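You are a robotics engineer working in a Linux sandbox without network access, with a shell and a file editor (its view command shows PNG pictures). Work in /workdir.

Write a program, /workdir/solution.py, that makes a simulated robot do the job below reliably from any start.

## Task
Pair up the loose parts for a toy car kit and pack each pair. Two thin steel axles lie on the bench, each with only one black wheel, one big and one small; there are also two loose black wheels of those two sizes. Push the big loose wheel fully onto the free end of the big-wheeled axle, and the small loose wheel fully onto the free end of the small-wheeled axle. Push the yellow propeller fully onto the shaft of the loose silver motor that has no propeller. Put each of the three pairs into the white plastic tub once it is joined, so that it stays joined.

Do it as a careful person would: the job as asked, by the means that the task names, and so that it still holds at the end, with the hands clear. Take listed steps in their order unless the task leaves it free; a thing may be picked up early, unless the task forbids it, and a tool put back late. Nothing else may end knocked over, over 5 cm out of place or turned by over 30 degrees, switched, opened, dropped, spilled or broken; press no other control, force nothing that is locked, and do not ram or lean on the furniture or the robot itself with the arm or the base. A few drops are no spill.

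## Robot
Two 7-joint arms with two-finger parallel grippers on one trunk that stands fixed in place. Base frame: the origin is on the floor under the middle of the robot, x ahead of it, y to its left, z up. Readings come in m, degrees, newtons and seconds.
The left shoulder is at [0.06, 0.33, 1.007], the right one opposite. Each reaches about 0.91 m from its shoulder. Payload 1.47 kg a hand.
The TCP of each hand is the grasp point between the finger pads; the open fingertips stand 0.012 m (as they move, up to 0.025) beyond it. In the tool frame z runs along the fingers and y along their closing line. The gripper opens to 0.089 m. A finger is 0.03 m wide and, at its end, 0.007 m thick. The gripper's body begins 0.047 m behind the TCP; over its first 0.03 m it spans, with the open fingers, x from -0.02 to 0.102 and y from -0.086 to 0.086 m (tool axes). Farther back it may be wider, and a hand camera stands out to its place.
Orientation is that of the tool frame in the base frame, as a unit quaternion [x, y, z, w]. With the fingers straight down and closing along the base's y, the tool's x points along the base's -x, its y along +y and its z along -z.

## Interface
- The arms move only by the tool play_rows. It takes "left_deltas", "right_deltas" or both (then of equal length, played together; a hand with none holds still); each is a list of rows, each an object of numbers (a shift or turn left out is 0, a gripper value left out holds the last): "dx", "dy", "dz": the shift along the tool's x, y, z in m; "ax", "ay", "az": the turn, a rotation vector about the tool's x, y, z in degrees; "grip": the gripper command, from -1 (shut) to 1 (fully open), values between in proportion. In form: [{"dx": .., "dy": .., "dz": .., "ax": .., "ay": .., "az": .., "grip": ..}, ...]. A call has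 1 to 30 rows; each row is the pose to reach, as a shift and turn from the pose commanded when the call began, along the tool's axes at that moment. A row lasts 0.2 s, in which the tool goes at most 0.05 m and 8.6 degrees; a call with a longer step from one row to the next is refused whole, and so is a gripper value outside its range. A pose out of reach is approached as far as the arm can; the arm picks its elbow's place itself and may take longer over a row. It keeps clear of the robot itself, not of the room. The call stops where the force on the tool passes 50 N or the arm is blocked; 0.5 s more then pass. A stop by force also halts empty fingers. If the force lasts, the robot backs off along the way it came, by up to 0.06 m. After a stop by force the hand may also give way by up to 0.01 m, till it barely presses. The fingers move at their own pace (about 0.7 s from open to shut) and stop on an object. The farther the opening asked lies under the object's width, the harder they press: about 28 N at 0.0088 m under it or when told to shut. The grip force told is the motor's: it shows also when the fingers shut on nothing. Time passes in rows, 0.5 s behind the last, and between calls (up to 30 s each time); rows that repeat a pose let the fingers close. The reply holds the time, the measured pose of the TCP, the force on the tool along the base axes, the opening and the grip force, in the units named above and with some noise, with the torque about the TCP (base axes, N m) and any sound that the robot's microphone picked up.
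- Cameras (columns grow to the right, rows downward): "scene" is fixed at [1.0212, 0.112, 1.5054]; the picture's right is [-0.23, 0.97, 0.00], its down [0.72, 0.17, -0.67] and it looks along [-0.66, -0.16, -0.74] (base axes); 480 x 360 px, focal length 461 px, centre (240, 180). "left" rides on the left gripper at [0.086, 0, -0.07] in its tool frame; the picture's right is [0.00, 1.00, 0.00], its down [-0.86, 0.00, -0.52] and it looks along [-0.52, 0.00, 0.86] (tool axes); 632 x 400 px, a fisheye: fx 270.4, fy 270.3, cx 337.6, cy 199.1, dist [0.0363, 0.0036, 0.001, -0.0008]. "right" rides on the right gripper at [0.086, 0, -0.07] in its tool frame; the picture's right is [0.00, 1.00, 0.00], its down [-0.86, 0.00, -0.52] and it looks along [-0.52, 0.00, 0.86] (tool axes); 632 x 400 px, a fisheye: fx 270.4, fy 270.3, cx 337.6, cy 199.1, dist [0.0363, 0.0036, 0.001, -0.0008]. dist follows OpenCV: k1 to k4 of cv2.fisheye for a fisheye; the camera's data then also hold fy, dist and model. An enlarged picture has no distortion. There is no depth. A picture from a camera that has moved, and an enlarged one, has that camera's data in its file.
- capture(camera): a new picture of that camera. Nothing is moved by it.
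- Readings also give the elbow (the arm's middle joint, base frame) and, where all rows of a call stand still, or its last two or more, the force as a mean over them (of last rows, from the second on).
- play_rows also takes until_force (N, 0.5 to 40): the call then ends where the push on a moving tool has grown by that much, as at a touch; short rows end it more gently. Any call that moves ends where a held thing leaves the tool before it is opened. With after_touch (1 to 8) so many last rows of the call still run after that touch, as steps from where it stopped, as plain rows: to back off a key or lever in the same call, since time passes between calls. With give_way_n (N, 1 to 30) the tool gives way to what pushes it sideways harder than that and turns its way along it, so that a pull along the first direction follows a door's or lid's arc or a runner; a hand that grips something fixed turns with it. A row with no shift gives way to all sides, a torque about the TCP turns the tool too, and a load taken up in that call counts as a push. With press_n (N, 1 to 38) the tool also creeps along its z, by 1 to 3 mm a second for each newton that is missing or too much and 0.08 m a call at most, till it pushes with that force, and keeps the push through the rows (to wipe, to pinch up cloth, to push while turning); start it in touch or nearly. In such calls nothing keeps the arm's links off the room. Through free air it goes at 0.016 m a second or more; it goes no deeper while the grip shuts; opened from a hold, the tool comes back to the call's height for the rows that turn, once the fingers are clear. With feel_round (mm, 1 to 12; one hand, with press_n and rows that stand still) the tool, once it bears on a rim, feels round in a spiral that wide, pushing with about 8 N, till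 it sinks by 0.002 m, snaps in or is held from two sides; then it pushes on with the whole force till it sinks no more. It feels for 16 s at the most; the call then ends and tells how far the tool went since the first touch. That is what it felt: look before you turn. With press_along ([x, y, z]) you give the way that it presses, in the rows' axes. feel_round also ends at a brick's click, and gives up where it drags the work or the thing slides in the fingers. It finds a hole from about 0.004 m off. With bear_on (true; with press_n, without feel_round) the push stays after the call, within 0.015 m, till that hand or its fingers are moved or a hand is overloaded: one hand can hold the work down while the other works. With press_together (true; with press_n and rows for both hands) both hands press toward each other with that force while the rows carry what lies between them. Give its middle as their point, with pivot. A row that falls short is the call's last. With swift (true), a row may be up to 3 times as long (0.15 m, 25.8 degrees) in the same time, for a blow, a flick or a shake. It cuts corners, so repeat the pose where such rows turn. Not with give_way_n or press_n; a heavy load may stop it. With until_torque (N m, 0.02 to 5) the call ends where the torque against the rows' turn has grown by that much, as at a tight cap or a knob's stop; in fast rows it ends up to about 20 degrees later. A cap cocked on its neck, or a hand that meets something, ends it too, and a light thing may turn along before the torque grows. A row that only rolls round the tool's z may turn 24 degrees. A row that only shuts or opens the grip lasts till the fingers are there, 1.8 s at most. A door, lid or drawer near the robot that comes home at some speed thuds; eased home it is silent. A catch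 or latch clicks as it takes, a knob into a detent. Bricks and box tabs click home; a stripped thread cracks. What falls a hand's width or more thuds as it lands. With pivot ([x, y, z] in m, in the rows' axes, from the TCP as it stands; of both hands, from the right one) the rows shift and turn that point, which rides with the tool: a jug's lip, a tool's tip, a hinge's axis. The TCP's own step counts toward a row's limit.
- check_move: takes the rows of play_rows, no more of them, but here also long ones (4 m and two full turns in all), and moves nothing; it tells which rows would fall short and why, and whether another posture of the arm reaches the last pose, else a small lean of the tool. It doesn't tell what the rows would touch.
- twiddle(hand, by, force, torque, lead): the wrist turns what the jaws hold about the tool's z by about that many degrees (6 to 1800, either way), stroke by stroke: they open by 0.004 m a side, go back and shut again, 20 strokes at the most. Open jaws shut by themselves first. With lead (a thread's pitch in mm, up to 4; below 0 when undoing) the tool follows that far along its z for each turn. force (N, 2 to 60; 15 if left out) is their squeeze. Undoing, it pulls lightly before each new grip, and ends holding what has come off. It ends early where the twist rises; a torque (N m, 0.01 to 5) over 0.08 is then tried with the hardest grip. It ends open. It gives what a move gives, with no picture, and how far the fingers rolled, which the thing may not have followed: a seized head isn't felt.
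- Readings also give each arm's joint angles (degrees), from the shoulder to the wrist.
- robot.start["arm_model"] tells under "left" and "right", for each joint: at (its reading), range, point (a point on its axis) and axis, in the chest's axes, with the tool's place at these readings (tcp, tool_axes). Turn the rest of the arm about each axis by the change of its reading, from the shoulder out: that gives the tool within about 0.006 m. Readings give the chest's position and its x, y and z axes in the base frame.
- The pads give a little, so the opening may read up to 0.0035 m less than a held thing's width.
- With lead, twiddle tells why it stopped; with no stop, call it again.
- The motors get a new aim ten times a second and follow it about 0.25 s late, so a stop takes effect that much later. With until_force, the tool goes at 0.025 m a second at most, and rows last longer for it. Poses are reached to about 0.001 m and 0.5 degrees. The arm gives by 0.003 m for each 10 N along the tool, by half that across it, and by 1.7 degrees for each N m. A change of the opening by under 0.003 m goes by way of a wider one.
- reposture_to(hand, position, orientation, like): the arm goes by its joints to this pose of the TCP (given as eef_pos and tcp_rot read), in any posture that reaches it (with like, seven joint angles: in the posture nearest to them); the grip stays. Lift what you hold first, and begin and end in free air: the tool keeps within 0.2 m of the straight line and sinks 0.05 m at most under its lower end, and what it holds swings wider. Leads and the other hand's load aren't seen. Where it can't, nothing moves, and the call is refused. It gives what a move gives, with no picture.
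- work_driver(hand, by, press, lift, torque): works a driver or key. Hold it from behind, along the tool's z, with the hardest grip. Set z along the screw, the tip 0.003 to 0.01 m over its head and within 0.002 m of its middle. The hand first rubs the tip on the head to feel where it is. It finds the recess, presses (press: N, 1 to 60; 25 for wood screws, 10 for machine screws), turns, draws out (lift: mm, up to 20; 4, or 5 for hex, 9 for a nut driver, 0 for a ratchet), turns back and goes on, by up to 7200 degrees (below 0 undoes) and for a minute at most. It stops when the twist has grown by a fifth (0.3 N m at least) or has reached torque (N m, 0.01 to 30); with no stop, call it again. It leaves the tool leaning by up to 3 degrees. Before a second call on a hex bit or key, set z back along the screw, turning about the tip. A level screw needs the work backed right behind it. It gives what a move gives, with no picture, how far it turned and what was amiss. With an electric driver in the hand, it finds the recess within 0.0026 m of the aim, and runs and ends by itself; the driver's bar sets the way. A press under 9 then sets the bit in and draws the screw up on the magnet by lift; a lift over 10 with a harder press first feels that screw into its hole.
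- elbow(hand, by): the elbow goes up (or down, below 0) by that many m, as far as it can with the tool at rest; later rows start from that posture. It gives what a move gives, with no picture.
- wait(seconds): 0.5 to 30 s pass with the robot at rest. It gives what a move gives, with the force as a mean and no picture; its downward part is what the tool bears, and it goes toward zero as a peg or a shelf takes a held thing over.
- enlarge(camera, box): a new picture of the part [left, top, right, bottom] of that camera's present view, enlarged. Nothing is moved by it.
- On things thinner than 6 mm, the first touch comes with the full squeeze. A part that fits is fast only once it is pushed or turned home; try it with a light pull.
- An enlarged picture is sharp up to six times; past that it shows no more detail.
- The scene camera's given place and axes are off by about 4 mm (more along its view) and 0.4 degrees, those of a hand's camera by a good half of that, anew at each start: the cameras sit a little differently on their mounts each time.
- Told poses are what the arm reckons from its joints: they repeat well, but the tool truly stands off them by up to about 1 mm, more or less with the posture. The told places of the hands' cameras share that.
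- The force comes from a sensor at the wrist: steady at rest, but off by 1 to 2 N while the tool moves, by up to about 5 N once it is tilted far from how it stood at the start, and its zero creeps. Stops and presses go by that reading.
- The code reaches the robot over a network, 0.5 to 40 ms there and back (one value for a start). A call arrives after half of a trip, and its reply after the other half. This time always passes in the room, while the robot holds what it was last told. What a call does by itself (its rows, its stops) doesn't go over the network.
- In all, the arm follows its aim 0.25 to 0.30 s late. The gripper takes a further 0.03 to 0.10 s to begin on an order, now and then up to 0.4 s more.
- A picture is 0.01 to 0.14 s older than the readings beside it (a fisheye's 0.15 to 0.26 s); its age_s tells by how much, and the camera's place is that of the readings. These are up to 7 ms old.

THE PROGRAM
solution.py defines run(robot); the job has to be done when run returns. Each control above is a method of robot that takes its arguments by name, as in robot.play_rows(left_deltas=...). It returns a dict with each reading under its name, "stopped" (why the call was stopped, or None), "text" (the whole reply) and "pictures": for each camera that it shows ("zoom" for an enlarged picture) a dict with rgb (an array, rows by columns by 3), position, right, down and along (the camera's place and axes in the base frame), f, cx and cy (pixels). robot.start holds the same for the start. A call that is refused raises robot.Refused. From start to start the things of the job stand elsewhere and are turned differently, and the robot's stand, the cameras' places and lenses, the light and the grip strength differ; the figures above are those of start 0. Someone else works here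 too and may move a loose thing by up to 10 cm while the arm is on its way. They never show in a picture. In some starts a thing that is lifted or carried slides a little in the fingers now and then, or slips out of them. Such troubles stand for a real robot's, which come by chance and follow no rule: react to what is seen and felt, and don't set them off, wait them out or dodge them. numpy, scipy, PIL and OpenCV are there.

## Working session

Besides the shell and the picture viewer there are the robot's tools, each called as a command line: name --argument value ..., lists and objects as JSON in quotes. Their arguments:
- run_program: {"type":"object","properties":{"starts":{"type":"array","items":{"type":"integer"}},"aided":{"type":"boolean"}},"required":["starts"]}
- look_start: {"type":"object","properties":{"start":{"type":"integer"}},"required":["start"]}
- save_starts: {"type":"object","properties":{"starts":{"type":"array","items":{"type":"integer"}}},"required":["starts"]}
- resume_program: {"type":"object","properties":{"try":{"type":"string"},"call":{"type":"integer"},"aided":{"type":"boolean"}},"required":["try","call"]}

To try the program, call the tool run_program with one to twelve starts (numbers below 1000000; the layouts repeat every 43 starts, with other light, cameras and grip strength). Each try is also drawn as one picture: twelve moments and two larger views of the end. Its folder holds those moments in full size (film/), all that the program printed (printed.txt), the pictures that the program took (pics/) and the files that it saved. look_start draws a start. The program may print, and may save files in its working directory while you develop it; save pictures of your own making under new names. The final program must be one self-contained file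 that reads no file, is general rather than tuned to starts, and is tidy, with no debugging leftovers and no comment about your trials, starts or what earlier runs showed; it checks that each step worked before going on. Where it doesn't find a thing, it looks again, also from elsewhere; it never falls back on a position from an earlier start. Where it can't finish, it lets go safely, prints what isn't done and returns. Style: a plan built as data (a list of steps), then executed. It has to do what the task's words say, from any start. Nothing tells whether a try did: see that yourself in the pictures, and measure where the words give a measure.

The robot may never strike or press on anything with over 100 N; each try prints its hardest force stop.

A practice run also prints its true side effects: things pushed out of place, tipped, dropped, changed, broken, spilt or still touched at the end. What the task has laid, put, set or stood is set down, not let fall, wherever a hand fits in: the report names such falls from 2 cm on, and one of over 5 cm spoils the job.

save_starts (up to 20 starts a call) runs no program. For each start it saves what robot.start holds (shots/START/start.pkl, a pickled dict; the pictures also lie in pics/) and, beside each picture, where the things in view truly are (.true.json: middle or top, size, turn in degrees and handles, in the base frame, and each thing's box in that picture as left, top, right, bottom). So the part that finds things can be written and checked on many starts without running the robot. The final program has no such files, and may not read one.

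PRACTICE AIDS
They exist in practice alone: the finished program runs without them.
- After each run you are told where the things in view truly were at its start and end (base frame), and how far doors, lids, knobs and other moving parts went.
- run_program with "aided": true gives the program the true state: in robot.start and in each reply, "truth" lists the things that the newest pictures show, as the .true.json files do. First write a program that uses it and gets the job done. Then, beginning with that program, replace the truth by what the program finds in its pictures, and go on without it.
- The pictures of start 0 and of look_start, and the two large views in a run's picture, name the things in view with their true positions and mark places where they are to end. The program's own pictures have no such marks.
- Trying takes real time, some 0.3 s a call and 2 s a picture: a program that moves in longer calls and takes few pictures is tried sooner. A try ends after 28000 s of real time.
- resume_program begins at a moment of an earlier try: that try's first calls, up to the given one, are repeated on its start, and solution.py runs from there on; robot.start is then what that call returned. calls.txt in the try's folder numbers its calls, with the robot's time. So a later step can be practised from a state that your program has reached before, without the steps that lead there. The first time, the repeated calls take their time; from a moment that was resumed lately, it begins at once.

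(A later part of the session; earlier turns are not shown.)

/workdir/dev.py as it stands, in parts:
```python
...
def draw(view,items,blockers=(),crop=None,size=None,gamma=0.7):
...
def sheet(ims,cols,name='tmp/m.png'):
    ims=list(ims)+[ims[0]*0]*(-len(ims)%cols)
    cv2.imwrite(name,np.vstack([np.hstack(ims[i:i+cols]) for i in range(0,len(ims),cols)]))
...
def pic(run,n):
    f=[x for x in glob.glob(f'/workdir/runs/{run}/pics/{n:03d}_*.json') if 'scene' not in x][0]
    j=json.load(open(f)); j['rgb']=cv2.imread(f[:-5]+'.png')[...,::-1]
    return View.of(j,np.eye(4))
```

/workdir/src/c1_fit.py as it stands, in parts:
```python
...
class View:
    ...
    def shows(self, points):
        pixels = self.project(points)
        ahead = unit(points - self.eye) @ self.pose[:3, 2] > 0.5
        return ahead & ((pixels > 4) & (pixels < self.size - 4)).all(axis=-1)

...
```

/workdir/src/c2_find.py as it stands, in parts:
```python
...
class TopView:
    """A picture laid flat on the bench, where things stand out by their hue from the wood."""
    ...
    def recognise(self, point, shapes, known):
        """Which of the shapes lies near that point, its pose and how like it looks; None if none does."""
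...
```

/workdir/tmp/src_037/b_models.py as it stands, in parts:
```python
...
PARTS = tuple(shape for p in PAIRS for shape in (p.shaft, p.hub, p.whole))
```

View /workdir/tmp/m.png

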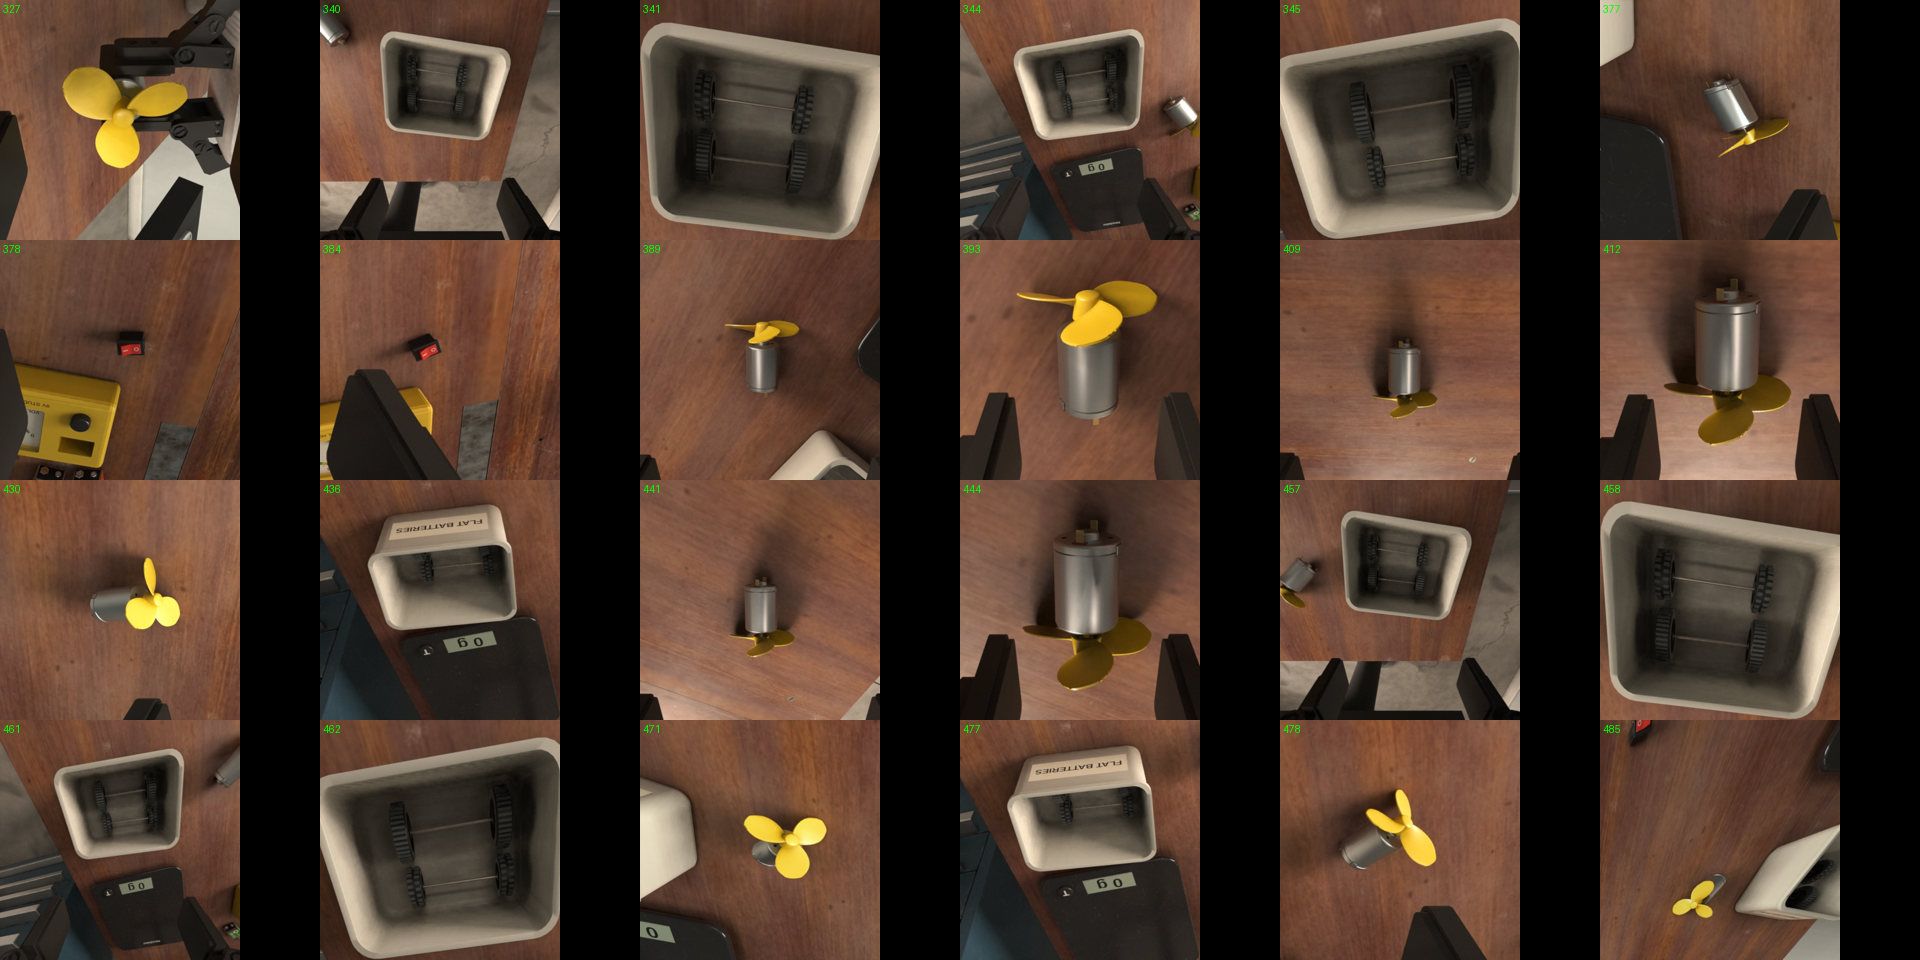

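```bash
cd /workdir && cat src/b_models.py; cat > tmp/r1.py <<'E'
from dev import *
run='045_start662910'
ims=[]
for n in [471,478,485,496,497,503,504,510,511,512,524,525,536,542,548,549,550,551,573,579]:
    v=pic(run,n); p=np.array([682,-77,780.])
    if not v.shows(p): continue
    top=TopView(v,780.,[]); top.debug=None
    s=top.recognise(p,PARTS,[])
    print(n, None if s is None else (s[0].name,s[1][:3,3],s[1][:3,2],round(s[2],2)))
    if top.debug:
        m,share,sup=top.debug
        print('   ',[(x[3].name,round(x[0]),round(x[1],2)) for x in m],{k:round(x,2) for k,x in share.items()},sup)
        m=[x for x in m if x[2] is not None]
        b=max(m,key=lambda x:x[0]) if m else None
        ims.append(draw(v,[(s[0],s[1])] if s else [(b[3],b[2])] if b else [],crop=1.8,size=380))
sheet(ims,5)
E
python - < tmp/r1.py
```

```text
# -------------------------------------------------------------------- shapes
# A part's z runs along its axis, toward the end that mates.


class Solid:
    """A convex body; `weight` is how much its outline counts in a fit."""

    def __init__(self, points, weight=1.0):
        hull = ConvexHull(points)
        self.points = np.asarray(points, float)[hull.vertices]
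        self.planes = np.unique(hull.equations.round(4), axis=0)
        self.weight = weight

    def placed(self, pose):
        return Solid(apply(pose, self.points), self.weight)

    def hides(self, eye, points, margin):
        """Which of the points lie behind or within this body, seen from the eye."""
        at_eye = self.planes[:, :3] @ eye + self.planes[:, 3] - margin
        rate = (points - eye) @ self.planes[:, :3].T + 1e-9
        crossing = -at_eye / rate
        enter = np.where(rate < 0, crossing, 0).max(axis=1)
        leave = np.where(rate > 0, crossing, 1).min(axis=1)
        return enter < np.minimum(leave, 1)


def circle(radius, z, count=40):
    a = np.linspace(0, 2 * np.pi, count, endpoint=False)
    return np.c_[radius * np.cos(a), radius * np.sin(a), np.full(count, float(z))]


def lathe(*profile, weight=1.0):
    return Solid(np.vstack([circle(radius, z) for radius, z in profile]), weight)


def rounded_rectangle(half_x, half_y, radius, z):
    points = apply(turn(4.5 * Z), circle(radius, z))
    return points + np.sign(points) * [half_x - radius, half_y - radius, 0]


@dataclass(frozen=True, eq=False)
class Shape:
    name: str
    kind: str
    colour: str
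    solids: tuple
    creases: tuple = ()   # closed edges that show besides the outline
    rests: tuple = ()     # ways to lie: z's angle from up, roll about z, yaw after which it repeats
    radius: float = 0.0   # of the round body
    mouth: float = 0.0    # z of the shaft's tip or of the hole's entrance

    @property
    def points(self):
        return np.vstack([solid.points for solid in self.solids])

    @property
    def middle(self):
        return (self.points[:, 2].min() + self.points[:, 2].max()) / 2 * Z

    def set_on(self, pose, height):
        """The pose raised or lowered till the shape rests at that height."""
        return shift((height - apply(pose, self.points)[:, 2].min()) * Z) @ pose


TYRE_WIDTH = 10.0
AXLE_TIP = 64.0


def tyre(radius):
    side = ((radius - 2.8, 5.0), (radius - 0.9, 4.5), (radius, 3.4))
    return lathe(*side, *((r, -z) for r, z in side))


def rims(radius):
    return circle(0.64 * radius, 4.9), circle(0.64 * radius, -4.9)


def wheel(size, radius):
    rests = ((180, 0, 1), (90, 0, 180))
    return Shape(f"{size} loose wheel", "wheel", "black", (tyre(radius),), rims(radius), rests, radius, 5.0)


def axle(size, radius):
    rod = lathe((1, 5), (1, AXLE_TIP), weight=2.0)
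    tip_down = 90 + np.degrees(np.arctan2(radius - 1, AXLE_TIP - 4))
    rests = ((90, 0, 360), (tip_down, 0, 360))
    return Shape(f"{size}-wheeled axle", "axle", "black", (tyre(radius), rod), rims(radius), rests, radius, AXLE_TIP)


def motor():
    can = lathe((12.9, -19), (13.7, -18.2), (13.7, 18.2), (12.9, 19))
    bearings = lathe((4.8, -21.2), (4.8, 21.2))
    rod = lathe((1, 21.2), (1, 33.2), weight=3.0)
    creases = (circle(13.4, 18.9), circle(13.4, -18.9))
    return Shape("motor", "motor", "silver", (can, bearings, rod), creases, ((90, 0, 360),), 13.7, 33.2)


def propeller():
    radius, half_width, rise = np.array([
        (4.5, 5.2, 3.7), (7, 7.1, 3.7), (10, 8.9, 3.7), (13, 10.3, 3.8), (16, 11.2, 3.8),
        (19, 11.7, 3.7), (22, 11.6, 3.6), (25, 11.0, 3.3), (28, 9.7, 2.8), (30, 8.4, 2.4),
        (32, 6.6, 1.8), (33.8, 4.2, 1.1), (34.2, 0, 0)]).T
    blade = Solid(np.vstack([np.c_[radius, side * half_width, side * rise + face]
                             for side in (1, -1) for face in (-0.4, 0.2)]))
    hub = lathe((5.3, 5), (5.0, -1.5), (4.5, -3.6), (2.5, -4.8), weight=0.5)
    blades = [blade.placed(turn(120 * k * Z)) for k in range(3)]
    return Shape("propeller", "propeller", "yellow", (*blades, hub), (), ((180, 0, 120),), 34.2, 5.0)


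@dataclass(frozen=True, eq=False)
class Pair:
    shaft: Shape
    hub: Shape            # the part with the hole
    seat: np.ndarray      # its pose in the shaft part's frame when it is home
    whole: Shape
    push: float           # newtons that the hub bears beside its hole without turning in the fingers


def pair(name, shaft, hub, kind, rests, depth, push):
    seat = shift((shaft.mouth + hub.mouth - depth) * Z) @ turn(180 * X)
    solids = shaft.solids + tuple(solid.placed(seat) for solid in hub.solids)
    creases = shaft.creases + tuple(apply(seat, crease) for crease in hub.creases)
    return Pair(shaft, hub, seat, Shape(name, kind, shaft.colour, solids, creases, rests, shaft.radius), push)


def fingers(opening):
    """The two fingers and, without an outline, their links and the palm, in the tool's frame."""
    tip = finger_reach(opening)
    solids = [Solid(list(itertools.product((-29, 29), (-50, 50), (-47, -65))), 0)]
    for side in (1, -1):
        for inner, outer, half_width, start, end, weight in (
                (0, 2.5, 14.5, 2, 42, 1), (2.5, 7.4, 14.7, -0.4, 42, 1),
                (7, 11.5, 7.6, 10.5, 42, 1), (0, 25, 15, 37, 60, 0)):
            face = rounded_rectangle(half_width, (end - start) / 2, 4, 0)
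            z = face[:, 1] + tip - (start + end) / 2
            solids.append(Solid(np.vstack([np.c_[face[:, 0], np.full(len(z), side * (opening / 2 + y)), z]
                                           for y in (inner, outer)]), weight))
    return Shape("fingers", "fingers", "black", tuple(solids))


@functools.lru_cache(maxsize=None)
def hand_points(opening):
    """Points spread over the hand and its camera, in the tool's frame."""
    tip, half = finger_reach(opening), opening / 2
    tiers = ((-15, 15, half, half + 7.5, tip), (-12, 12, half, half + 10, tip - 5), (-8, 8, half, half + 12, tip - 10),
             (-15, 15, half, half + 19, tip - 44), (-15, 15, half, half + 30, tip - 55),
             (-14, 2, half, 51 + 0.3 * opening, -35), (-14, 2, half, 52 + 0.45 * opening, -41),
             (-28, 28, 0, 50, -47), (35, 103, 0, 13, -56), (-70, 112, 0, 18, -80),
             (-36, 36, 0, 50, -110), (-42, 42, 0, 50, -160), (-50, 50, 0, 50, -220))
    return np.array([(x, side * y, z) for back, front, inner, outer, z in tiers for side in (1, -1)
                     for x in np.linspace(back, front, int((front - back) / 8) + 2)
                     for y in np.linspace(inner, outer, int((outer - inner) / 8) + 2)])


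TUB_HEIGHT = 70.0
TUB_RIM = (rounded_rectangle(63, 48, 16, TUB_HEIGHT), rounded_rectangle(58, 43, 11, TUB_HEIGHT)[::-1])
TUB_FLOOR = rounded_rectangle(55, 40, 11, 2.5)
TUB = Shape("tub", "tub", "white",
            (Solid(np.vstack([TUB_RIM[0], rounded_rectangle(60, 45, 13, 0)]), 0.0),), TUB_RIM)
PAIRS = (
    pair("big wheel pair", axle("big", 18.0), wheel("big", 18.0), "wheels", ((90, 0, 180),), 5.5, 3.0),
    pair("small wheel pair", axle("small", 14.1), wheel("small", 14.1), "wheels", ((90, 0, 180),), 5.5, 3.0),
    pair("motor with propeller", motor(), propeller(), "motor", ((79, 180, 360),), 8.5, 1.5),
)
PARTS = tuple(shape for p in PAIRS for shape in (p.shaft, p.hub, p.whole))


471 None
    [('propeller', 1244, np.float32(0.59))] {'yellow': np.float64(0.73), 'black': np.float64(0.04), 'silver': np.float64(0.13)} None
478 None
    [('motor', 833, np.float32(0.62)), ('propeller', 1005, np.float32(0.56)), ('motor with propeller', 1128, np.float32(0.67))] {'yellow': np.float64(0.54), 'black': np.float64(0.01), 'silver': np.float64(0.4)} None
485 None
    [('motor with propeller', 1357, np.float32(0.72))] {'yellow': np.float64(0.72), 'black': np.float64(0.02), 'silver': np.float64(0.18)} [0.39]
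496 None
    [('motor with propeller', 1351, np.float32(0.74))] {'yellow': np.float64(0.69), 'black': np.float64(0.02), 'silver': np.float64(0.23)} [0.17]
503 None
    [('propeller', 1088, np.float32(0.71)), ('motor with propeller', 1089, np.float32(0.71))] {'yellow': np.float64(0.56), 'black': np.float64(0.03), 'silver': np.float64(0.36)} [0.3]
536 None
    [('motor with propeller', 1307, np.float32(0.76))] {'yellow': np.float64(0.68), 'black': np.float64(0.02), 'silver': np.float64(0.26)} [0.24]
542 None
    [('motor with propeller', 1617, np.float32(0.82))] {'yellow': np.float64(0.72), 'black': np.float64(0.04), 'silver': np.float64(0.19)} [0.25]
573 None
    [('motor', 827, np.float32(0.62)), ('propeller', 842, np.float32(0.63)), ('motor with propeller', 930, np.float32(0.69))] {'yellow': np.float64(0.54), 'black': np.float64(0.02), 'silver': np.float64(0.41)} None
579 None
    [('motor with propeller', 896, np.float32(0.75))] {'yellow': np.float64(0.44), 'black': np.float64(0.03), 'silver': np.float64(0.5)} [0.22]
```

View /workdir/tmp/m.png

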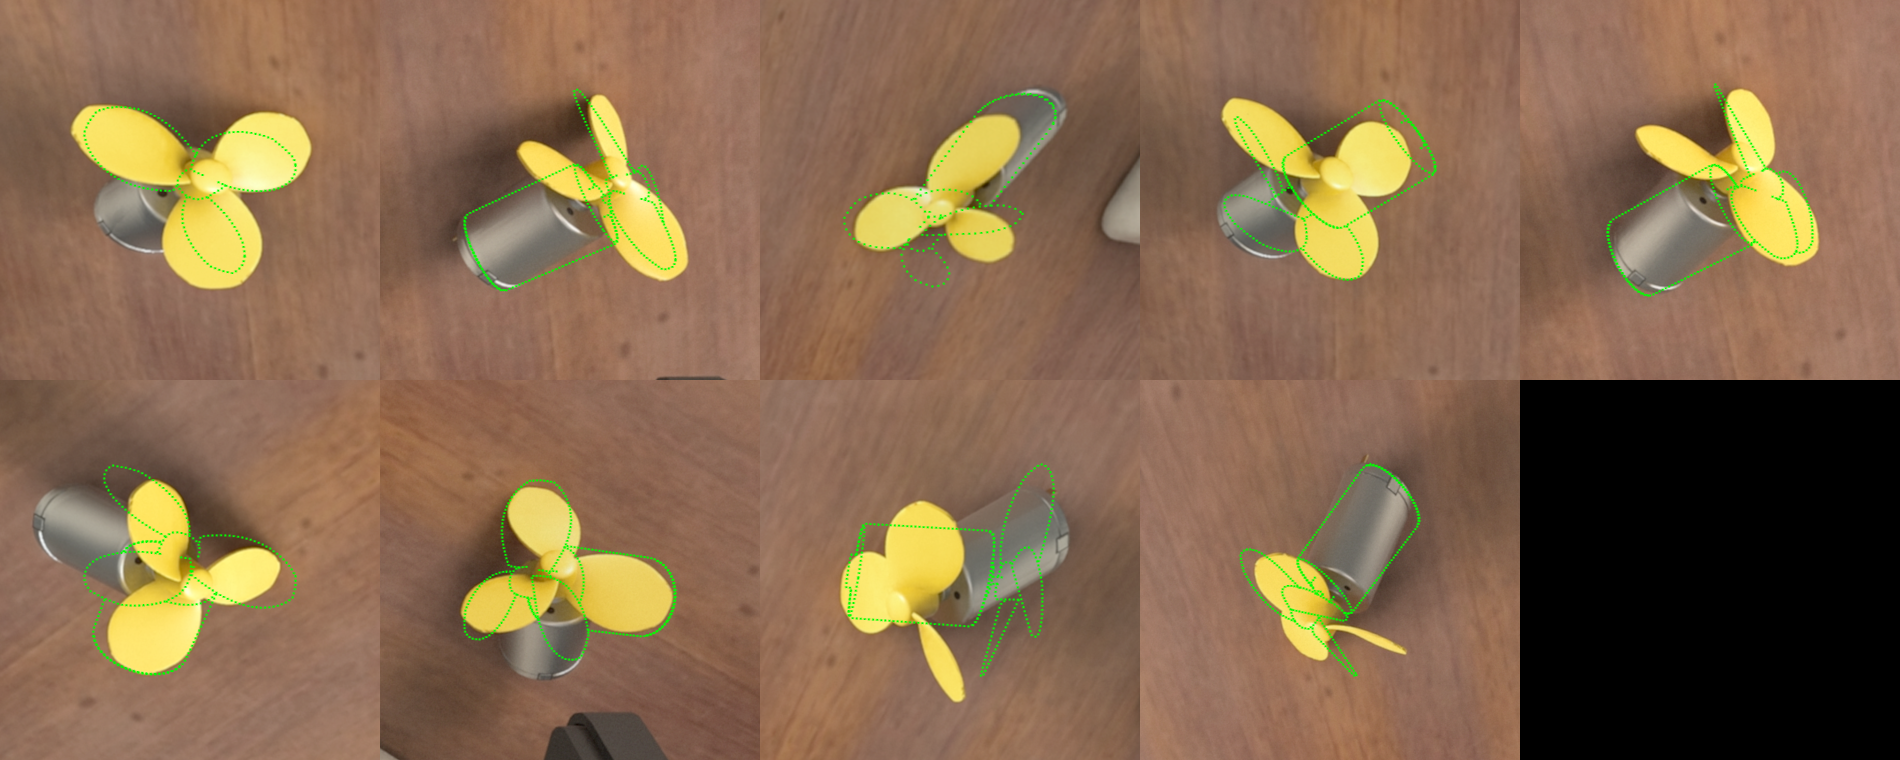

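```bash
cd /workdir && cat src/g_hands.py; cat ed.py; cat final.sh mk.sh
```

```text
# ---------------------------------------------- taking, carrying, setting down

OPEN = 89.0
PITCHES = (0, 6, -6, 12, -12, 20, -20, 30, -34)
HOVER = 125.0   # of the fingertips over the bench, for a look and for a swing


@dataclass
class Grasp:
    tool: np.ndarray
    width: float
    opening: float    # on the way down
    flat: bool        # the fingertips have to go right down to the bench
    slant: float
    purposes: set     # of "moving", "joining" and "turning"


@dataclass
class Load:
    shape: Shape
    pose: np.ndarray  # in the tool's frame
    grasp: Grasp


def hole_up(shape, pose):
    return shape.kind == "propeller" and pose[2, 2] > 0


def grasps(hand, shape, pose, floor):
    """All ways to take a part that lies so.

    An axle is taken by the faces of its wheel, which keeps the hand slim enough for the tub.
    Round a motor the hand may also lean to the side, away from what stands next to it.
    """
    flat = abs(pose[2, 2]) > 0.8
    by_faces = shape.kind in ("axle", "wheels") and not flat
    width, depth, down, leans = 2 * shape.radius, 5.0 if flat else 11.0, -Z, (0,)
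    if shape.kind == "propeller":
        width = 61.0   # over the tips of two blades
        blades = [frame(pose[:3, 3], Z, pose[:3, :3] @ level(120 * k)) for k in range(3)]
        holds = [(apply(blade, (5, 9, 0)), blade[:3, :3] @ level(68)) for blade in blades]
    elif flat:
        holds = [(pose[:3, 3], level(yaw)) for yaw in range(0, 360, 15)]
    elif by_faces:
        width, depth, down = TYRE_WIDTH, -3.0, pose[2, 2] * pose[:3, 2] - Z
        wheels = [np.zeros(3)] + [2 * shape.middle] * (shape.kind == "wheels")
        holds = [(apply(pose, centre), SIDE[hand] * np.cross(Z, pose[:3, 2])) for centre in wheels]
    else:
        holds, leans = [(pose[:3, 3], -pose[:3, 2])], (0, 8, -8, 15, -15)
    for (point, ahead), sense, pitch, lean in itertools.product(holds, (1, -1), PITCHES, leans):
        opening = width + 7 if lean else min(width + 16, 70)
        toward_low_corner = -np.clip(pitch, -8, 8) if flat else 0
        tool = (frame(point, down, sense * ahead) @ turn(lean * X) @ turn(pitch * Y)
                @ shift((-toward_low_corner, 0, depth - abs(lean) / 3 - finger_reach(width))))
        corners = [(x, side * (opening / 2 + 7), finger_reach(width)) for x in (-11, 11) for side in (1, -1)]
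        tips = apply(tool, corners)[:, 2].min()
        rise = floor - tips if flat else max(floor + 2 - tips, 0)
        purposes = {"moving"}
        if sense > 0 and not lean and (by_faces or abs(pitch) <= 12) and not hole_up(shape, pose):
            purposes.add("joining")
        if sense > 0 and pitch == min(PITCHES) and hole_up(shape, pose):
            purposes.add("turning")
        yield Grasp(shift(rise * Z) @ tool, width, opening, flat, abs(pitch) + 2 * abs(lean), purposes)


class Hands:
    """Moves that mind what stands on the bench and what the fingers hold."""

    def __init__(self, arms, eyes, bench):
        self.arms, self.eyes, self.bench = arms, eyes, bench
        self.loads = {}

    def held(self, hand):
        """The shape in that hand and its pose."""
        return self.loads[hand].shape, self.arms.pose(hand) @ self.loads[hand].pose

    def bulk(self, hand):
        """Points on the hand and its load, in the tool's frame."""
        load = self.loads[hand]
        return np.vstack([hand_points(round(load.grasp.width)), apply(load.pose, load.shape.points)])

    def check_hold(self, hand):
        load = self.loads[hand]
        if abs(self.arms.opening(hand) - load.grasp.width) > min(3.5, load.grasp.width / 2):
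            raise Trouble(f"the {load.shape.name} is not held properly")
        if self.arms.heard("pop") and any(load.shape is p.whole for p in PAIRS):
            raise Trouble(f"the {load.shape.name} has come apart")

    def rise(self, hand):
        """Draw an empty hand back and up to where it may swing."""
        tool = self.arms.pose(hand)
        missing = self.bench.height + HOVER - apply(tool, hand_points(round(self.arms.opening(hand))))[:, 2].min()
        if missing > 15:
            back = self.drawn_in(hand, tool @ shift(-min(missing, 75) * Z))
            self.arms.glide(hand, back, pace=15)
            self.arms.glide(hand, self.drawn_in(hand, at_height(back, tool[2, 3] + missing)))

    def drawn_in(self, hand, tool):
        """The pose as much nearer to the shoulder as it has to be; the arm reaches less far when raised."""
        inward = unit((self.arms.kinematics[hand].points[1] - tool[:3, 3]) * (X + Y))
        poses = (shift(length * inward) @ tool for length in range(0, 150, 10))
        return next((pose for pose in poses if self.arms.reaches(hand, pose)), tool)

    def go_empty(self, hand, goal, opening=OPEN):
        if not near(self.arms.pose(hand), goal, 10, 5):
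            self.rise(hand)
            self.arms.swing(hand, goal)
        self.arms.grip(hand, opening)

    def park(self, hand):
        self.go_empty(hand, frame((400, SIDE[hand] * 380, self.bench.height + 220), -Z, -SIDE[hand] * Y))

    def carry(self, hand, goal):
        """Take the load to the goal, no higher than the things on the way ask for."""
        start, relief, bulk = self.arms.pose(hand), self.bench.relief(12), self.bulk(hand)
        way = [start, *self.arms.path(hand, goal, 20, far=True)]
        cruise = 14 + max(lift_needed(relief, apply(at_height(pose, 0), bulk)) for pose in way)
        if cruise > start[2, 3] + 3:
            self.arms.glide(hand, at_height(start, cruise), pace=15)
        self.arms.follow(hand, self.arms.path(hand, at_height(goal, max(cruise, goal[2, 3])), 25, far=True))
        self.arms.glide(hand, goal, pace=15, rest=1)
        self.check_hold(hand)

    def grasp_chooser(self, shape):
        """A function that picks a hand's best grasp of the shape at a pose, or None."""
        tight, roomy = self.bench.relief(2, 30, shape), self.bench.relief(12, 72, shape)

        def cost(grasp):
            points = apply(grasp.tool, hand_points(round(grasp.opening)))
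            clashes = np.sum(tight[cells_of(points)] > points[:, 2] + 3)
            return (4 * grasp.slant + angle_between(grasp.tool[:3, 0], X) / 10
                    + 30 * (lift_needed(roomy, points) > 3) + 300 * clashes)

        def choose(hand, pose, purpose, dearest=np.inf):
            ways = [g for g in grasps(hand, shape, pose, self.bench.height) if purpose in g.purposes]
            return next((g for g in sorted(ways, key=cost)
                         if cost(g) < dearest and self.arms.reaches(hand, g.tool, shift(80 * Z) @ g.tool)), None)
        return choose

    def hover(self, hand, grasp):
        """A pose for a look from above; it doesn't follow a grasp's slant where that would lower the camera."""
        tool = grasp.tool if grasp.tool[2, 0] > -0.25 else frame(grasp.tool[:3, 3], -Z, grasp.tool[:3, 0])
        return self.drawn_in(hand, tool @ shift(HOVER / tool[2, 2] * Z))

    def take(self, hand, shape, purpose):
        """Look at the part from above and from close by, grip it and lift it a little."""
        arms, bench = self.arms, self.bench

        def plan(pose):
            grasp = self.grasp_chooser(shape)(hand, pose, purpose)
            if grasp is None:
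                raise Trouble(f"the {hand} hand cannot get at the {shape.name}")
            return grasp

        grasp = plan(bench.places[shape])
        self.go_empty(hand, self.hover(hand, grasp))
        pose = bench.confirm(hand, shape)
        grasp = plan(pose)
        if not near(arms.pose(hand), self.hover(hand, grasp), 40, 10):
            self.go_empty(hand, self.hover(hand, grasp))
        over = apply(pose, shape.points)[:, 2].max() - bench.height + 8
        arms.glide(hand, shift(max(over, 80) * Z) @ grasp.tool, opening=grasp.opening)
        arms.glide(hand, shift(over * Z) @ grasp.tool, pace=15, rest=1)

        view = self.eyes.close(hand, apply(pose, shape.middle), 100)
        seen, support = fit(shape, pose, [view], pose, np.eye(4), (2, 2, 0.5, 1, 1, 2), self.eyes.blockers())
        self.debug = view, seen, support
        if support[0] < 0.45:
            raise Trouble(f"the {shape.name} is no longer where it was")
        tool = shift((seen[:3, 3] - pose[:3, 3]) * (X + Y)) @ grasp.tool
        self.descend(hand, tool, grasp)

        in_hand = inverse(arms.pose(hand)) @ shape.set_on(seen, bench.height)
        in_hand[1, 3] = (inverse(tool) @ seen)[1, 3]
        arms.grip(hand, max(grasp.width - 3, 0))
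        arms.grip(hand, 0)
        self.loads[hand] = Load(shape, in_hand, grasp)
        del bench.places[shape]
        self.check_hold(hand)
        arms.glide(hand, shift(20 * Z) @ tool, pace=8)
        self.check_hold(hand)

    def descend(self, hand, tool, grasp):
        """Lower the open fingers round a part, for a flat one right down to the bench."""
        if self.arms.glide(hand, shift(8 * grasp.flat * Z) @ tool, pace=3, touch=4):
            raise Trouble("the fingers met something on the way down")
        if grasp.flat and self.feel_height(hand, tool) > self.bench.height + 3:
            raise Trouble("the fingers came down on something")

    def feel_height(self, hand, tool):
        """Sink through the tool's pose till the fingertips touch; returns their height."""
        if not self.arms.glide(hand, shift(-35 * Z) @ tool, pace=1, touch=3):
            raise Trouble("the fingertips did not meet the bench")
        reach = finger_reach(self.arms.opening(hand))
        return apply(self.arms.pose(hand), [(-11, 0, reach), (11, 0, reach)])[:, 2].min()

    def touch_bench(self, hand):
        """Feel for the bench's true height, on a free spot below the hand."""
        here, opening = self.arms.pose(hand), 30
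        for spot in self.bench.free_spots(here[:3, 3]):
            tool = frame(spot + (self.bench.height + finger_reach(opening)) * Z, -Z, here[:3, 0])
            if self.arms.reaches(hand, tool, shift(HOVER * Z) @ tool):
                self.go_empty(hand, shift(HOVER * Z) @ tool, opening)
                self.arms.glide(hand, shift(30 * Z) @ tool, pace=12)
                self.bench.height = self.feel_height(hand, tool)
                return
        raise Trouble("no bare spot shows on the bench")

    def lower_and_release(self, hand, tool, spare=12):
        """Go down to the tool's pose and on till the load rests, then open."""
        self.check_hold(hand)
        if not self.arms.glide(hand, shift(-25 * Z) @ tool, pace=1.2, touch=3.5):
            raise Trouble("the load came to rest on nothing")
        self.release(hand, spare)

    def release(self, hand, spare=12):
        self.arms.grip(hand, self.arms.opening(hand) + spare)
        del self.loads[hand]

    def landing(self, hand, point, attitude, suits=lambda pose: True):
        """The tool's pose, in that attitude but for its yaw, that rests the load on a free spot near the point."""
        load, relief = self.loads[hand], self.bench.relief(10)
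        for spot, yaw in itertools.product(self.bench.free_spots(point)[:60], (0, 60, -60, 120, -120, 180)):
            tool = turn(yaw * Z) @ attitude
            tool = shift((spot - apply(tool @ load.pose, load.shape.middle)) * (X + Y)) @ tool
            tool = shift((self.bench.height - apply(tool, self.bulk(hand))[:, 2].min()) * Z) @ tool
            if (lift_needed(relief, apply(tool, self.bulk(hand))) < 1
                    and self.arms.reaches(hand, tool, shift(90 * Z) @ tool) and suits(tool @ load.pose)):
                return tool
        raise Trouble(f"there is no free spot for the {load.shape.name}")

    def set_down(self, hand, point, suits=lambda pose: True):
        """Lay the load on a free spot near the point, the same side up as it lay before."""
        load = self.loads[hand]
        tool = self.landing(hand, point, load.grasp.tool, suits)
        self.carry(hand, shift(12 * Z) @ tool)
        self.lower_and_release(hand, tool)
        self.bench.places[load.shape] = tool @ load.pose

    def tip_over(self, hand, point):
        """Stand the held propeller on its free blade, leaning past upright, so that it tips onto its other face."""
        tool = self.landing(hand, point, self.loads[hand].grasp.tool @ turn(100 * Y))
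        self.carry(hand, frame(tool[:3, 3] + 12 * Z, -Z, tool[:3, 0]))
        self.carry(hand, shift(12 * Z) @ tool)
        self.lower_and_release(hand, tool, OPEN)

    def lost(self, hand):
        return hand in self.loads and self.arms.opening(hand) < 1

    def note_losses(self):
        """Open a hand that has lost its load, and keep clear of where that may have landed."""
        for hand in filter(self.lost, HANDS):
            below = self.held(hand)[1][:3, 3] * (X + Y)
            self.bench.bare &= np.linalg.norm(GRID - below, axis=2) > 45
            self.release(hand)

    def let_go(self, hand, point):
        """Put down whatever is still in the hand: near the point, else near the hand, else right below it."""
        for lay in (lambda: self.set_down(hand, point),
                    lambda: self.set_down(hand, self.arms.pose(hand)[:3, 3]),
                    lambda: self.lower_and_release(hand, at_height(self.arms.pose(hand), self.bench.height))):
            if hand in self.loads:
                self.loads[hand].grasp.width = self.arms.opening(hand)
                with contextlib.suppress(Trouble):
                    lay()
                self.note_losses()
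        if hand in self.loads:
            self.release(hand)


import glob
def sub(a,b):
    hits=[f for f in glob.glob('/workdir/src/*.py') if a in open(f).read()]
    assert len(hits)==1 and open(hits[0]).read().count(a)==1,(a,hits)
    s=open(hits[0]).read(); open(hits[0],'w').write(s.replace(a,b))
cd /workdir
python - <<'P'
import glob,re
s=''.join(open(f).read() for f in ['src/a_geometry.py','src/b_models.py','src/c1_fit.py','src/c2_find.py','src/d_motion.py','src/e_eyes.py','src/f_bench.py','src/g_hands.py','src/h_join.py','src/h2_pack.py','src/i_job.py'])
s=''.join(l for l in s.splitlines(True) if not l.strip().startswith('self.debug'))
s=re.sub(r'\n{4,}','\n\n\n',s).rstrip()+'\n'
assert 'debug' not in s
open('solution.py','w').write(s)
P
python lint.py; wc -l solution.py; awk 'length>120' solution.py
cat /workdir/src/[a-z]*.py > /workdir/solution.py; cd /workdir; python -m pyflakes solution.py 2>/dev/null | grep -v "_time"; python -c "import ast;ast.parse(open('solution.py').read())"
```

```bash
cd /workdir && cat src/a_geometry.py src/d_motion.py; sed -n 120,181p src/h_join.py
```

```text
"""Join the loose parts of a toy car kit in pairs and pack the pairs into the tub.

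The hand cameras find the parts and the tub by their outlines. For each pair, one hand takes the
part with the shaft and the other the part with the hole. Both cameras line them up; the part is
pushed on till it snaps home and is tried with a light pull. The pair is then lowered into the tub
till it rests. After a trouble the hands put down what they hold, and that pair is looked for anew.
PLAN, at the end, lists the steps.
"""
import contextlib
import functools
import itertools
from dataclasses import dataclass

import cv2
import numpy as np
from scipy.spatial import ConvexHull
from scipy.spatial.transform import Rotation

# ------------------------------------------------------------------ geometry
# Lengths are in millimetres and angles in degrees; a pose is a 4 x 4 matrix.

X, Y, Z = np.eye(3)
HANDS = ("left", "right")
OTHER = {"left": "right", "right": "left"}
SIDE = {"left": 1, "right": -1}


def unit(v):
    v = np.asarray(v, float)
    return v / np.maximum(np.linalg.norm(v, axis=-1, keepdims=True), 1e-12)


def shift(v):
    pose = np.eye(4)
    pose[:3, 3] = v
    return pose


def turn(rotation_vector):
    pose = np.eye(4)
    pose[:3, :3] = cv2.Rodrigues(np.radians(np.asarray(rotation_vector, float)))[0]
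    return pose


def turned(pose, rotation_vector, about=None):
    """The pose turned about a point (its own origin if none), in outer axes."""
    about = pose[:3, 3] if about is None else about
    return shift(about) @ turn(rotation_vector) @ shift(-about) @ pose


def frame(origin, z_axis, x_hint):
    pose = shift(origin)
    z_axis = unit(z_axis)
    y_axis = unit(np.cross(z_axis, x_hint))
    pose[:3, :3] = np.c_[np.cross(y_axis, z_axis), y_axis, z_axis]
    return pose


def inverse(pose):
    return np.linalg.inv(pose)


def apply(pose, points):
    return np.asarray(points, float) @ pose[:3, :3].T + pose[:3, 3]


def rotation_of(pose):
    return Rotation.from_matrix(pose[:3, :3]).as_rotvec(degrees=True)


def angle_between(a, b):
    return float(np.degrees(np.arccos(np.clip(unit(a) @ unit(b), -1, 1))))


def roll_of(pose):
    """The part of the pose's turn that is about its z."""
    return np.degrees(np.arctan2(pose[1, 0] - pose[0, 1], pose[0, 0] + pose[1, 1]))


def near(a, b, length, angle):
    step = inverse(a) @ b
    return np.linalg.norm(step[:3, 3]) < length and np.linalg.norm(rotation_of(step)) < angle


def level(yaw):
    return np.array([np.cos(np.radians(yaw)), np.sin(np.radians(yaw)), 0.0])


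def at_height(pose, height):
    return shift((height - pose[2, 3]) * Z) @ pose


def finger_reach(opening):
    """How far the fingertips stand beyond the TCP; they swing on links."""
    return np.sqrt(55.0 ** 2 - (opening / 2 - 9.0) ** 2) - 29.5


# -------------------------------------------------------------------- motion


class Trouble(Exception):
    """A step did not work out."""


class Impasse(Trouble):
    """A trouble that trying again will not cure."""


class Kinematics:
    """One arm's joints, to choose postures with the elbow up."""

    def __init__(self, model, chest):
        self.axes = unit(np.array(model["axis"]) @ chest[:3, :3].T)
        self.points = apply(chest, 1000 * np.array(model["point"]))
        self.zero = np.array(model["at"], float)
        self.low, self.high = np.array(model["range"], float).T
        tool = shift(1000 * np.array(model["tcp"]))
        tool[:3, :3] = np.array(model["tool_axes"]).T
        self.tool = chest @ tool
        self.roll_sense = np.sign(self.axes[6] @ self.tool[:3, 2])

    def forward(self, joints):
        """The tool's pose and its Jacobian."""
        pose, axes, points = np.eye(4), [], []
        for axis, point, change in zip(self.axes, self.points, joints - self.zero):
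            axes.append(pose[:3, :3] @ axis)
            points.append(apply(pose, point))
            pose = pose @ turned(np.eye(4), axis * change, point)
        pose = pose @ self.tool
        linear = np.radians(np.cross(axes, pose[:3, 3] - np.array(points)))
        return pose, np.c_[linear, axes].T

    def solve(self, goal):
        """Joint angles for the pose, clear of limits and full stretch, or None."""
        low, high = self.low + 6, self.high - 6
        low[3], low[5], low[6], high[6] = 30, -60, -720, 720
        weight = np.array([1, 1, 1, 4, 4, 4.0])
        free = [0, 1, 3, 4, 5, 6]
        for swivel in (0, 25, -25):
            joints = np.array([25, 20, swivel, 90, 0, 65, 0.0])
            joints[6] = self.roll_sense * roll_of(inverse(self.forward(joints)[0]) @ goal)
            for _ in range(25):
                pose, jacobian = self.forward(joints)
                error = weight * np.r_[goal[:3, 3] - pose[:3, 3], rotation_of(goal @ inverse(pose))]
                if np.linalg.norm(error) < 0.5:
                    break
                j = jacobian[:, free] * weight[:, None]
                step = np.linalg.solve(j.T @ j + 0.05 * np.eye(6), j.T @ error)
                joints[free] += step * min(1, 25 / np.abs(step).max())
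                joints = np.clip(joints, low, high)
            else:
                return None
            joints[6] = (joints[6] + 180) % 360 - 180
            if self.low[6] + 8 < joints[6] < self.high[6] - 8:
                return joints
        return None


class Arms:
    """The robot's controls in terms of poses."""

    def __init__(self, robot):
        self.robot = robot
        self.state = robot.start
        self.sounds = []
        chest = shift(1000 * np.array(self.state["chest position"]))
        chest[:3, :3] = np.array(self.state["chest axes"]).T
        self.kinematics = {h: Kinematics(robot.start["arm_model"][h], chest) for h in HANDS}

    def pose(self, hand):
        pose = shift(1000 * np.array(self.state[hand + "_eef_pos"]))
        pose[:3, :3] = Rotation.from_quat(self.state[hand + "_tcp_rot"]).as_matrix()
        return pose

    def opening(self, hand):
        return 1000 * self.state[hand + "_width"]

    def force(self, hand):
        return np.array(self.state.get(hand + "_mean force", self.state[hand + "_force"]))

    def heard(self, sound):
        return any(sound in report for report in self.sounds)

    def reaches(self, hand, *poses):
        return all(self.kinematics[hand].solve(pose) is not None for pose in poses)

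    def call(self, control, **arguments):
        """Run one control; returns why it was stopped, or None."""
        try:
            self.state = getattr(self.robot, control)(**arguments)
        except self.robot.Refused as refusal:
            raise Trouble(f"a move was refused: {refusal}") from None
        if self.state.get("heard"):
            self.sounds.append(str(self.state["heard"]))
        return self.state["stopped"]

    def path(self, hand, goal, pace, far=False):
        """Poses a row apart on the straight way; a far one rolls the way round that the wrist can."""
        start = self.pose(hand)
        step = inverse(start) @ goal
        roll = roll_of(step)
        lean = rotation_of(step @ turn(-roll * Z))
        if far:
            wrist = self.posture(hand, goal)[6] - self.state[hand + "_joint angles"][6]
            roll += 360 * round((wrist * self.kinematics[hand].roll_sense - roll) / 360)
        count = int(max(np.linalg.norm(step[:3, 3]) / pace, np.hypot(np.linalg.norm(lean), roll) / 7.5)) + 1
        return [start @ shift(t * step[:3, 3]) @ turn(t * lean) @ turn(t * roll * Z)
                for t in np.arange(1, count + 1) / count]

    def follow(self, hand, path, opening=None, touch=None):
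        """Go through the poses; returns whether a touch of that many newtons ended the move."""
        for first in range(0, len(path), 22):
            here = inverse(self.pose(hand))
            steps = [here @ pose for pose in path[first:first + 22]]
            rows = [dict(zip(("dx", "dy", "dz", "ax", "ay", "az"),
                             np.r_[step[:3, 3] / 1000, rotation_of(step)].tolist())) for step in steps]
            if opening is not None:
                rows[0]["grip"] = self.grip_value(opening)
            guard = {"until_force": touch} if touch else {}
            stopped = self.call("play_rows", **{hand + "_deltas": rows}, **guard)
            if stopped and touch and "as was asked" in stopped:
                return True
            if stopped:
                raise Trouble(stopped)
        if not near(self.pose(hand), path[-1], 10, 4):
            raise Trouble(f"the {hand} arm fell short")
        return False

    def glide(self, hand, goal, pace=30, rest=0, opening=None, touch=None):
        """Go straight, by `pace` a row at most, then stand for `rest` rows."""
        return self.follow(hand, self.path(hand, goal, pace) + [goal] * rest, opening, touch)

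    def posture(self, hand, goal):
        joints = self.kinematics[hand].solve(goal)
        if joints is None:
            raise Trouble(f"a pose is out of the {hand} arm's reach")
        return joints

    def swing(self, hand, goal):
        """Go through free air into a posture with the elbow up: by the joints, or else straight."""
        like = self.posture(hand, goal).tolist()
        try:
            stopped = self.call("reposture_to", hand=hand, position=(goal[:3, 3] / 1000).tolist(), like=like,
                                orientation=Rotation.from_matrix(goal[:3, :3]).as_quat().tolist())
        except Trouble:
            stopped = self.follow(hand, self.path(hand, goal, 30, far=True))
        if stopped:
            raise Trouble(stopped)

    @staticmethod
    def grip_value(opening):
        return float(np.clip(opening / 44.5 - 1, -1, 1))

    def grip(self, hand, opening):
        self.call("play_rows", **{hand + "_deltas": [{"grip": self.grip_value(opening)}]})


            if not self.nudge(-24 * Z, pace=1.1, touch=self.pair.push):
                return False
            if self.arms.heard("snap") or self.hole()[2] < -ENTERED:
                return self.press_home(slack_reading)
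        return False

    def tension(self):
        """The pull between the hands along the shaft, as the wrists read it."""
        return (self.arms.force(self.holder) - self.arms.force(self.pusher)) @ self.tip()[:3, 2] / 2

    def press_home(self, slack_reading):
        """Press till the part snaps home, then pull lightly; returns whether it holds."""
        for more in (2, 4):
            self.nudge(-14 * Z, pace=1, touch=self.pair.push + more)
            if self.arms.heard("snap") or self.hole()[2] < -OVERRUN:
                break
        if not self.arms.heard("snap"):
            return False
        seated = self.hole()[2]
        self.debug = [(self.tension() - slack_reading, self.hole(), list(self.arms.sounds))]
        for _ in range(8):
            self.nudge(np.clip(2 + slack_reading - self.tension(), 1.2, 4) * Z, pace=1, rest=3)
            self.debug.append((self.tension() - slack_reading, self.hole(), list(self.arms.sounds)))
            if self.hole()[2] > seated + 3 or self.arms.heard("pop"):
                return False
            if self.tension() - slack_reading > 1.6:
                self.nudge(-2.5 * Z, pace=2)
                return True
        return False

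    def hand_over(self):
        """Leave the pair to the holder."""
        hand, whole = self.holder, self.pair.whole
        tool, shaft, hub = self.arms.pose(hand), self.hands.held(hand)[1], self.hands.held(self.pusher)[1]
        pose, grasp = frame(shaft[:3, 3], shaft[:3, 2], hub[:3, 0]), self.hands.loads[hand].grasp
        self.hands.loads[hand] = Load(whole, inverse(tool) @ pose, grasp)
        self.hands.check_hold(hand)
        self.hands.release(self.pusher, 16)

    def join(self):
        try:
            for _ in range(ROUNDS):
                self.line_up()
                if self.probe():
                    self.hand_over()
                    return
            raise Trouble(f"the {self.pair.hub.name} does not go on")
        finally:
            self.nudge(45 * Z, pace=10, rest=2)

    def inspect(self):
        """See that the part has stayed on the shaft, now that it is let go."""
        hub, blockers = self.pair.hub, self.eyes.blockers()
        expected = self.hands.held(self.holder)[1] @ self.pair.seat
        view = self.eyes.close(self.pusher, expected[:3, 3], 110)
        guess = shift(best_shift(hub, expected, view, 12, blockers)) @ expected
        _, support = fit(hub, guess, [view], expected, expected, (5, 5, 5, 5, 5, 10), blockers)
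        self.debug = view, _, support
        if support[0] < 0.45:
            raise Trouble(f"the {hub.name} does not show on its shaft")
```

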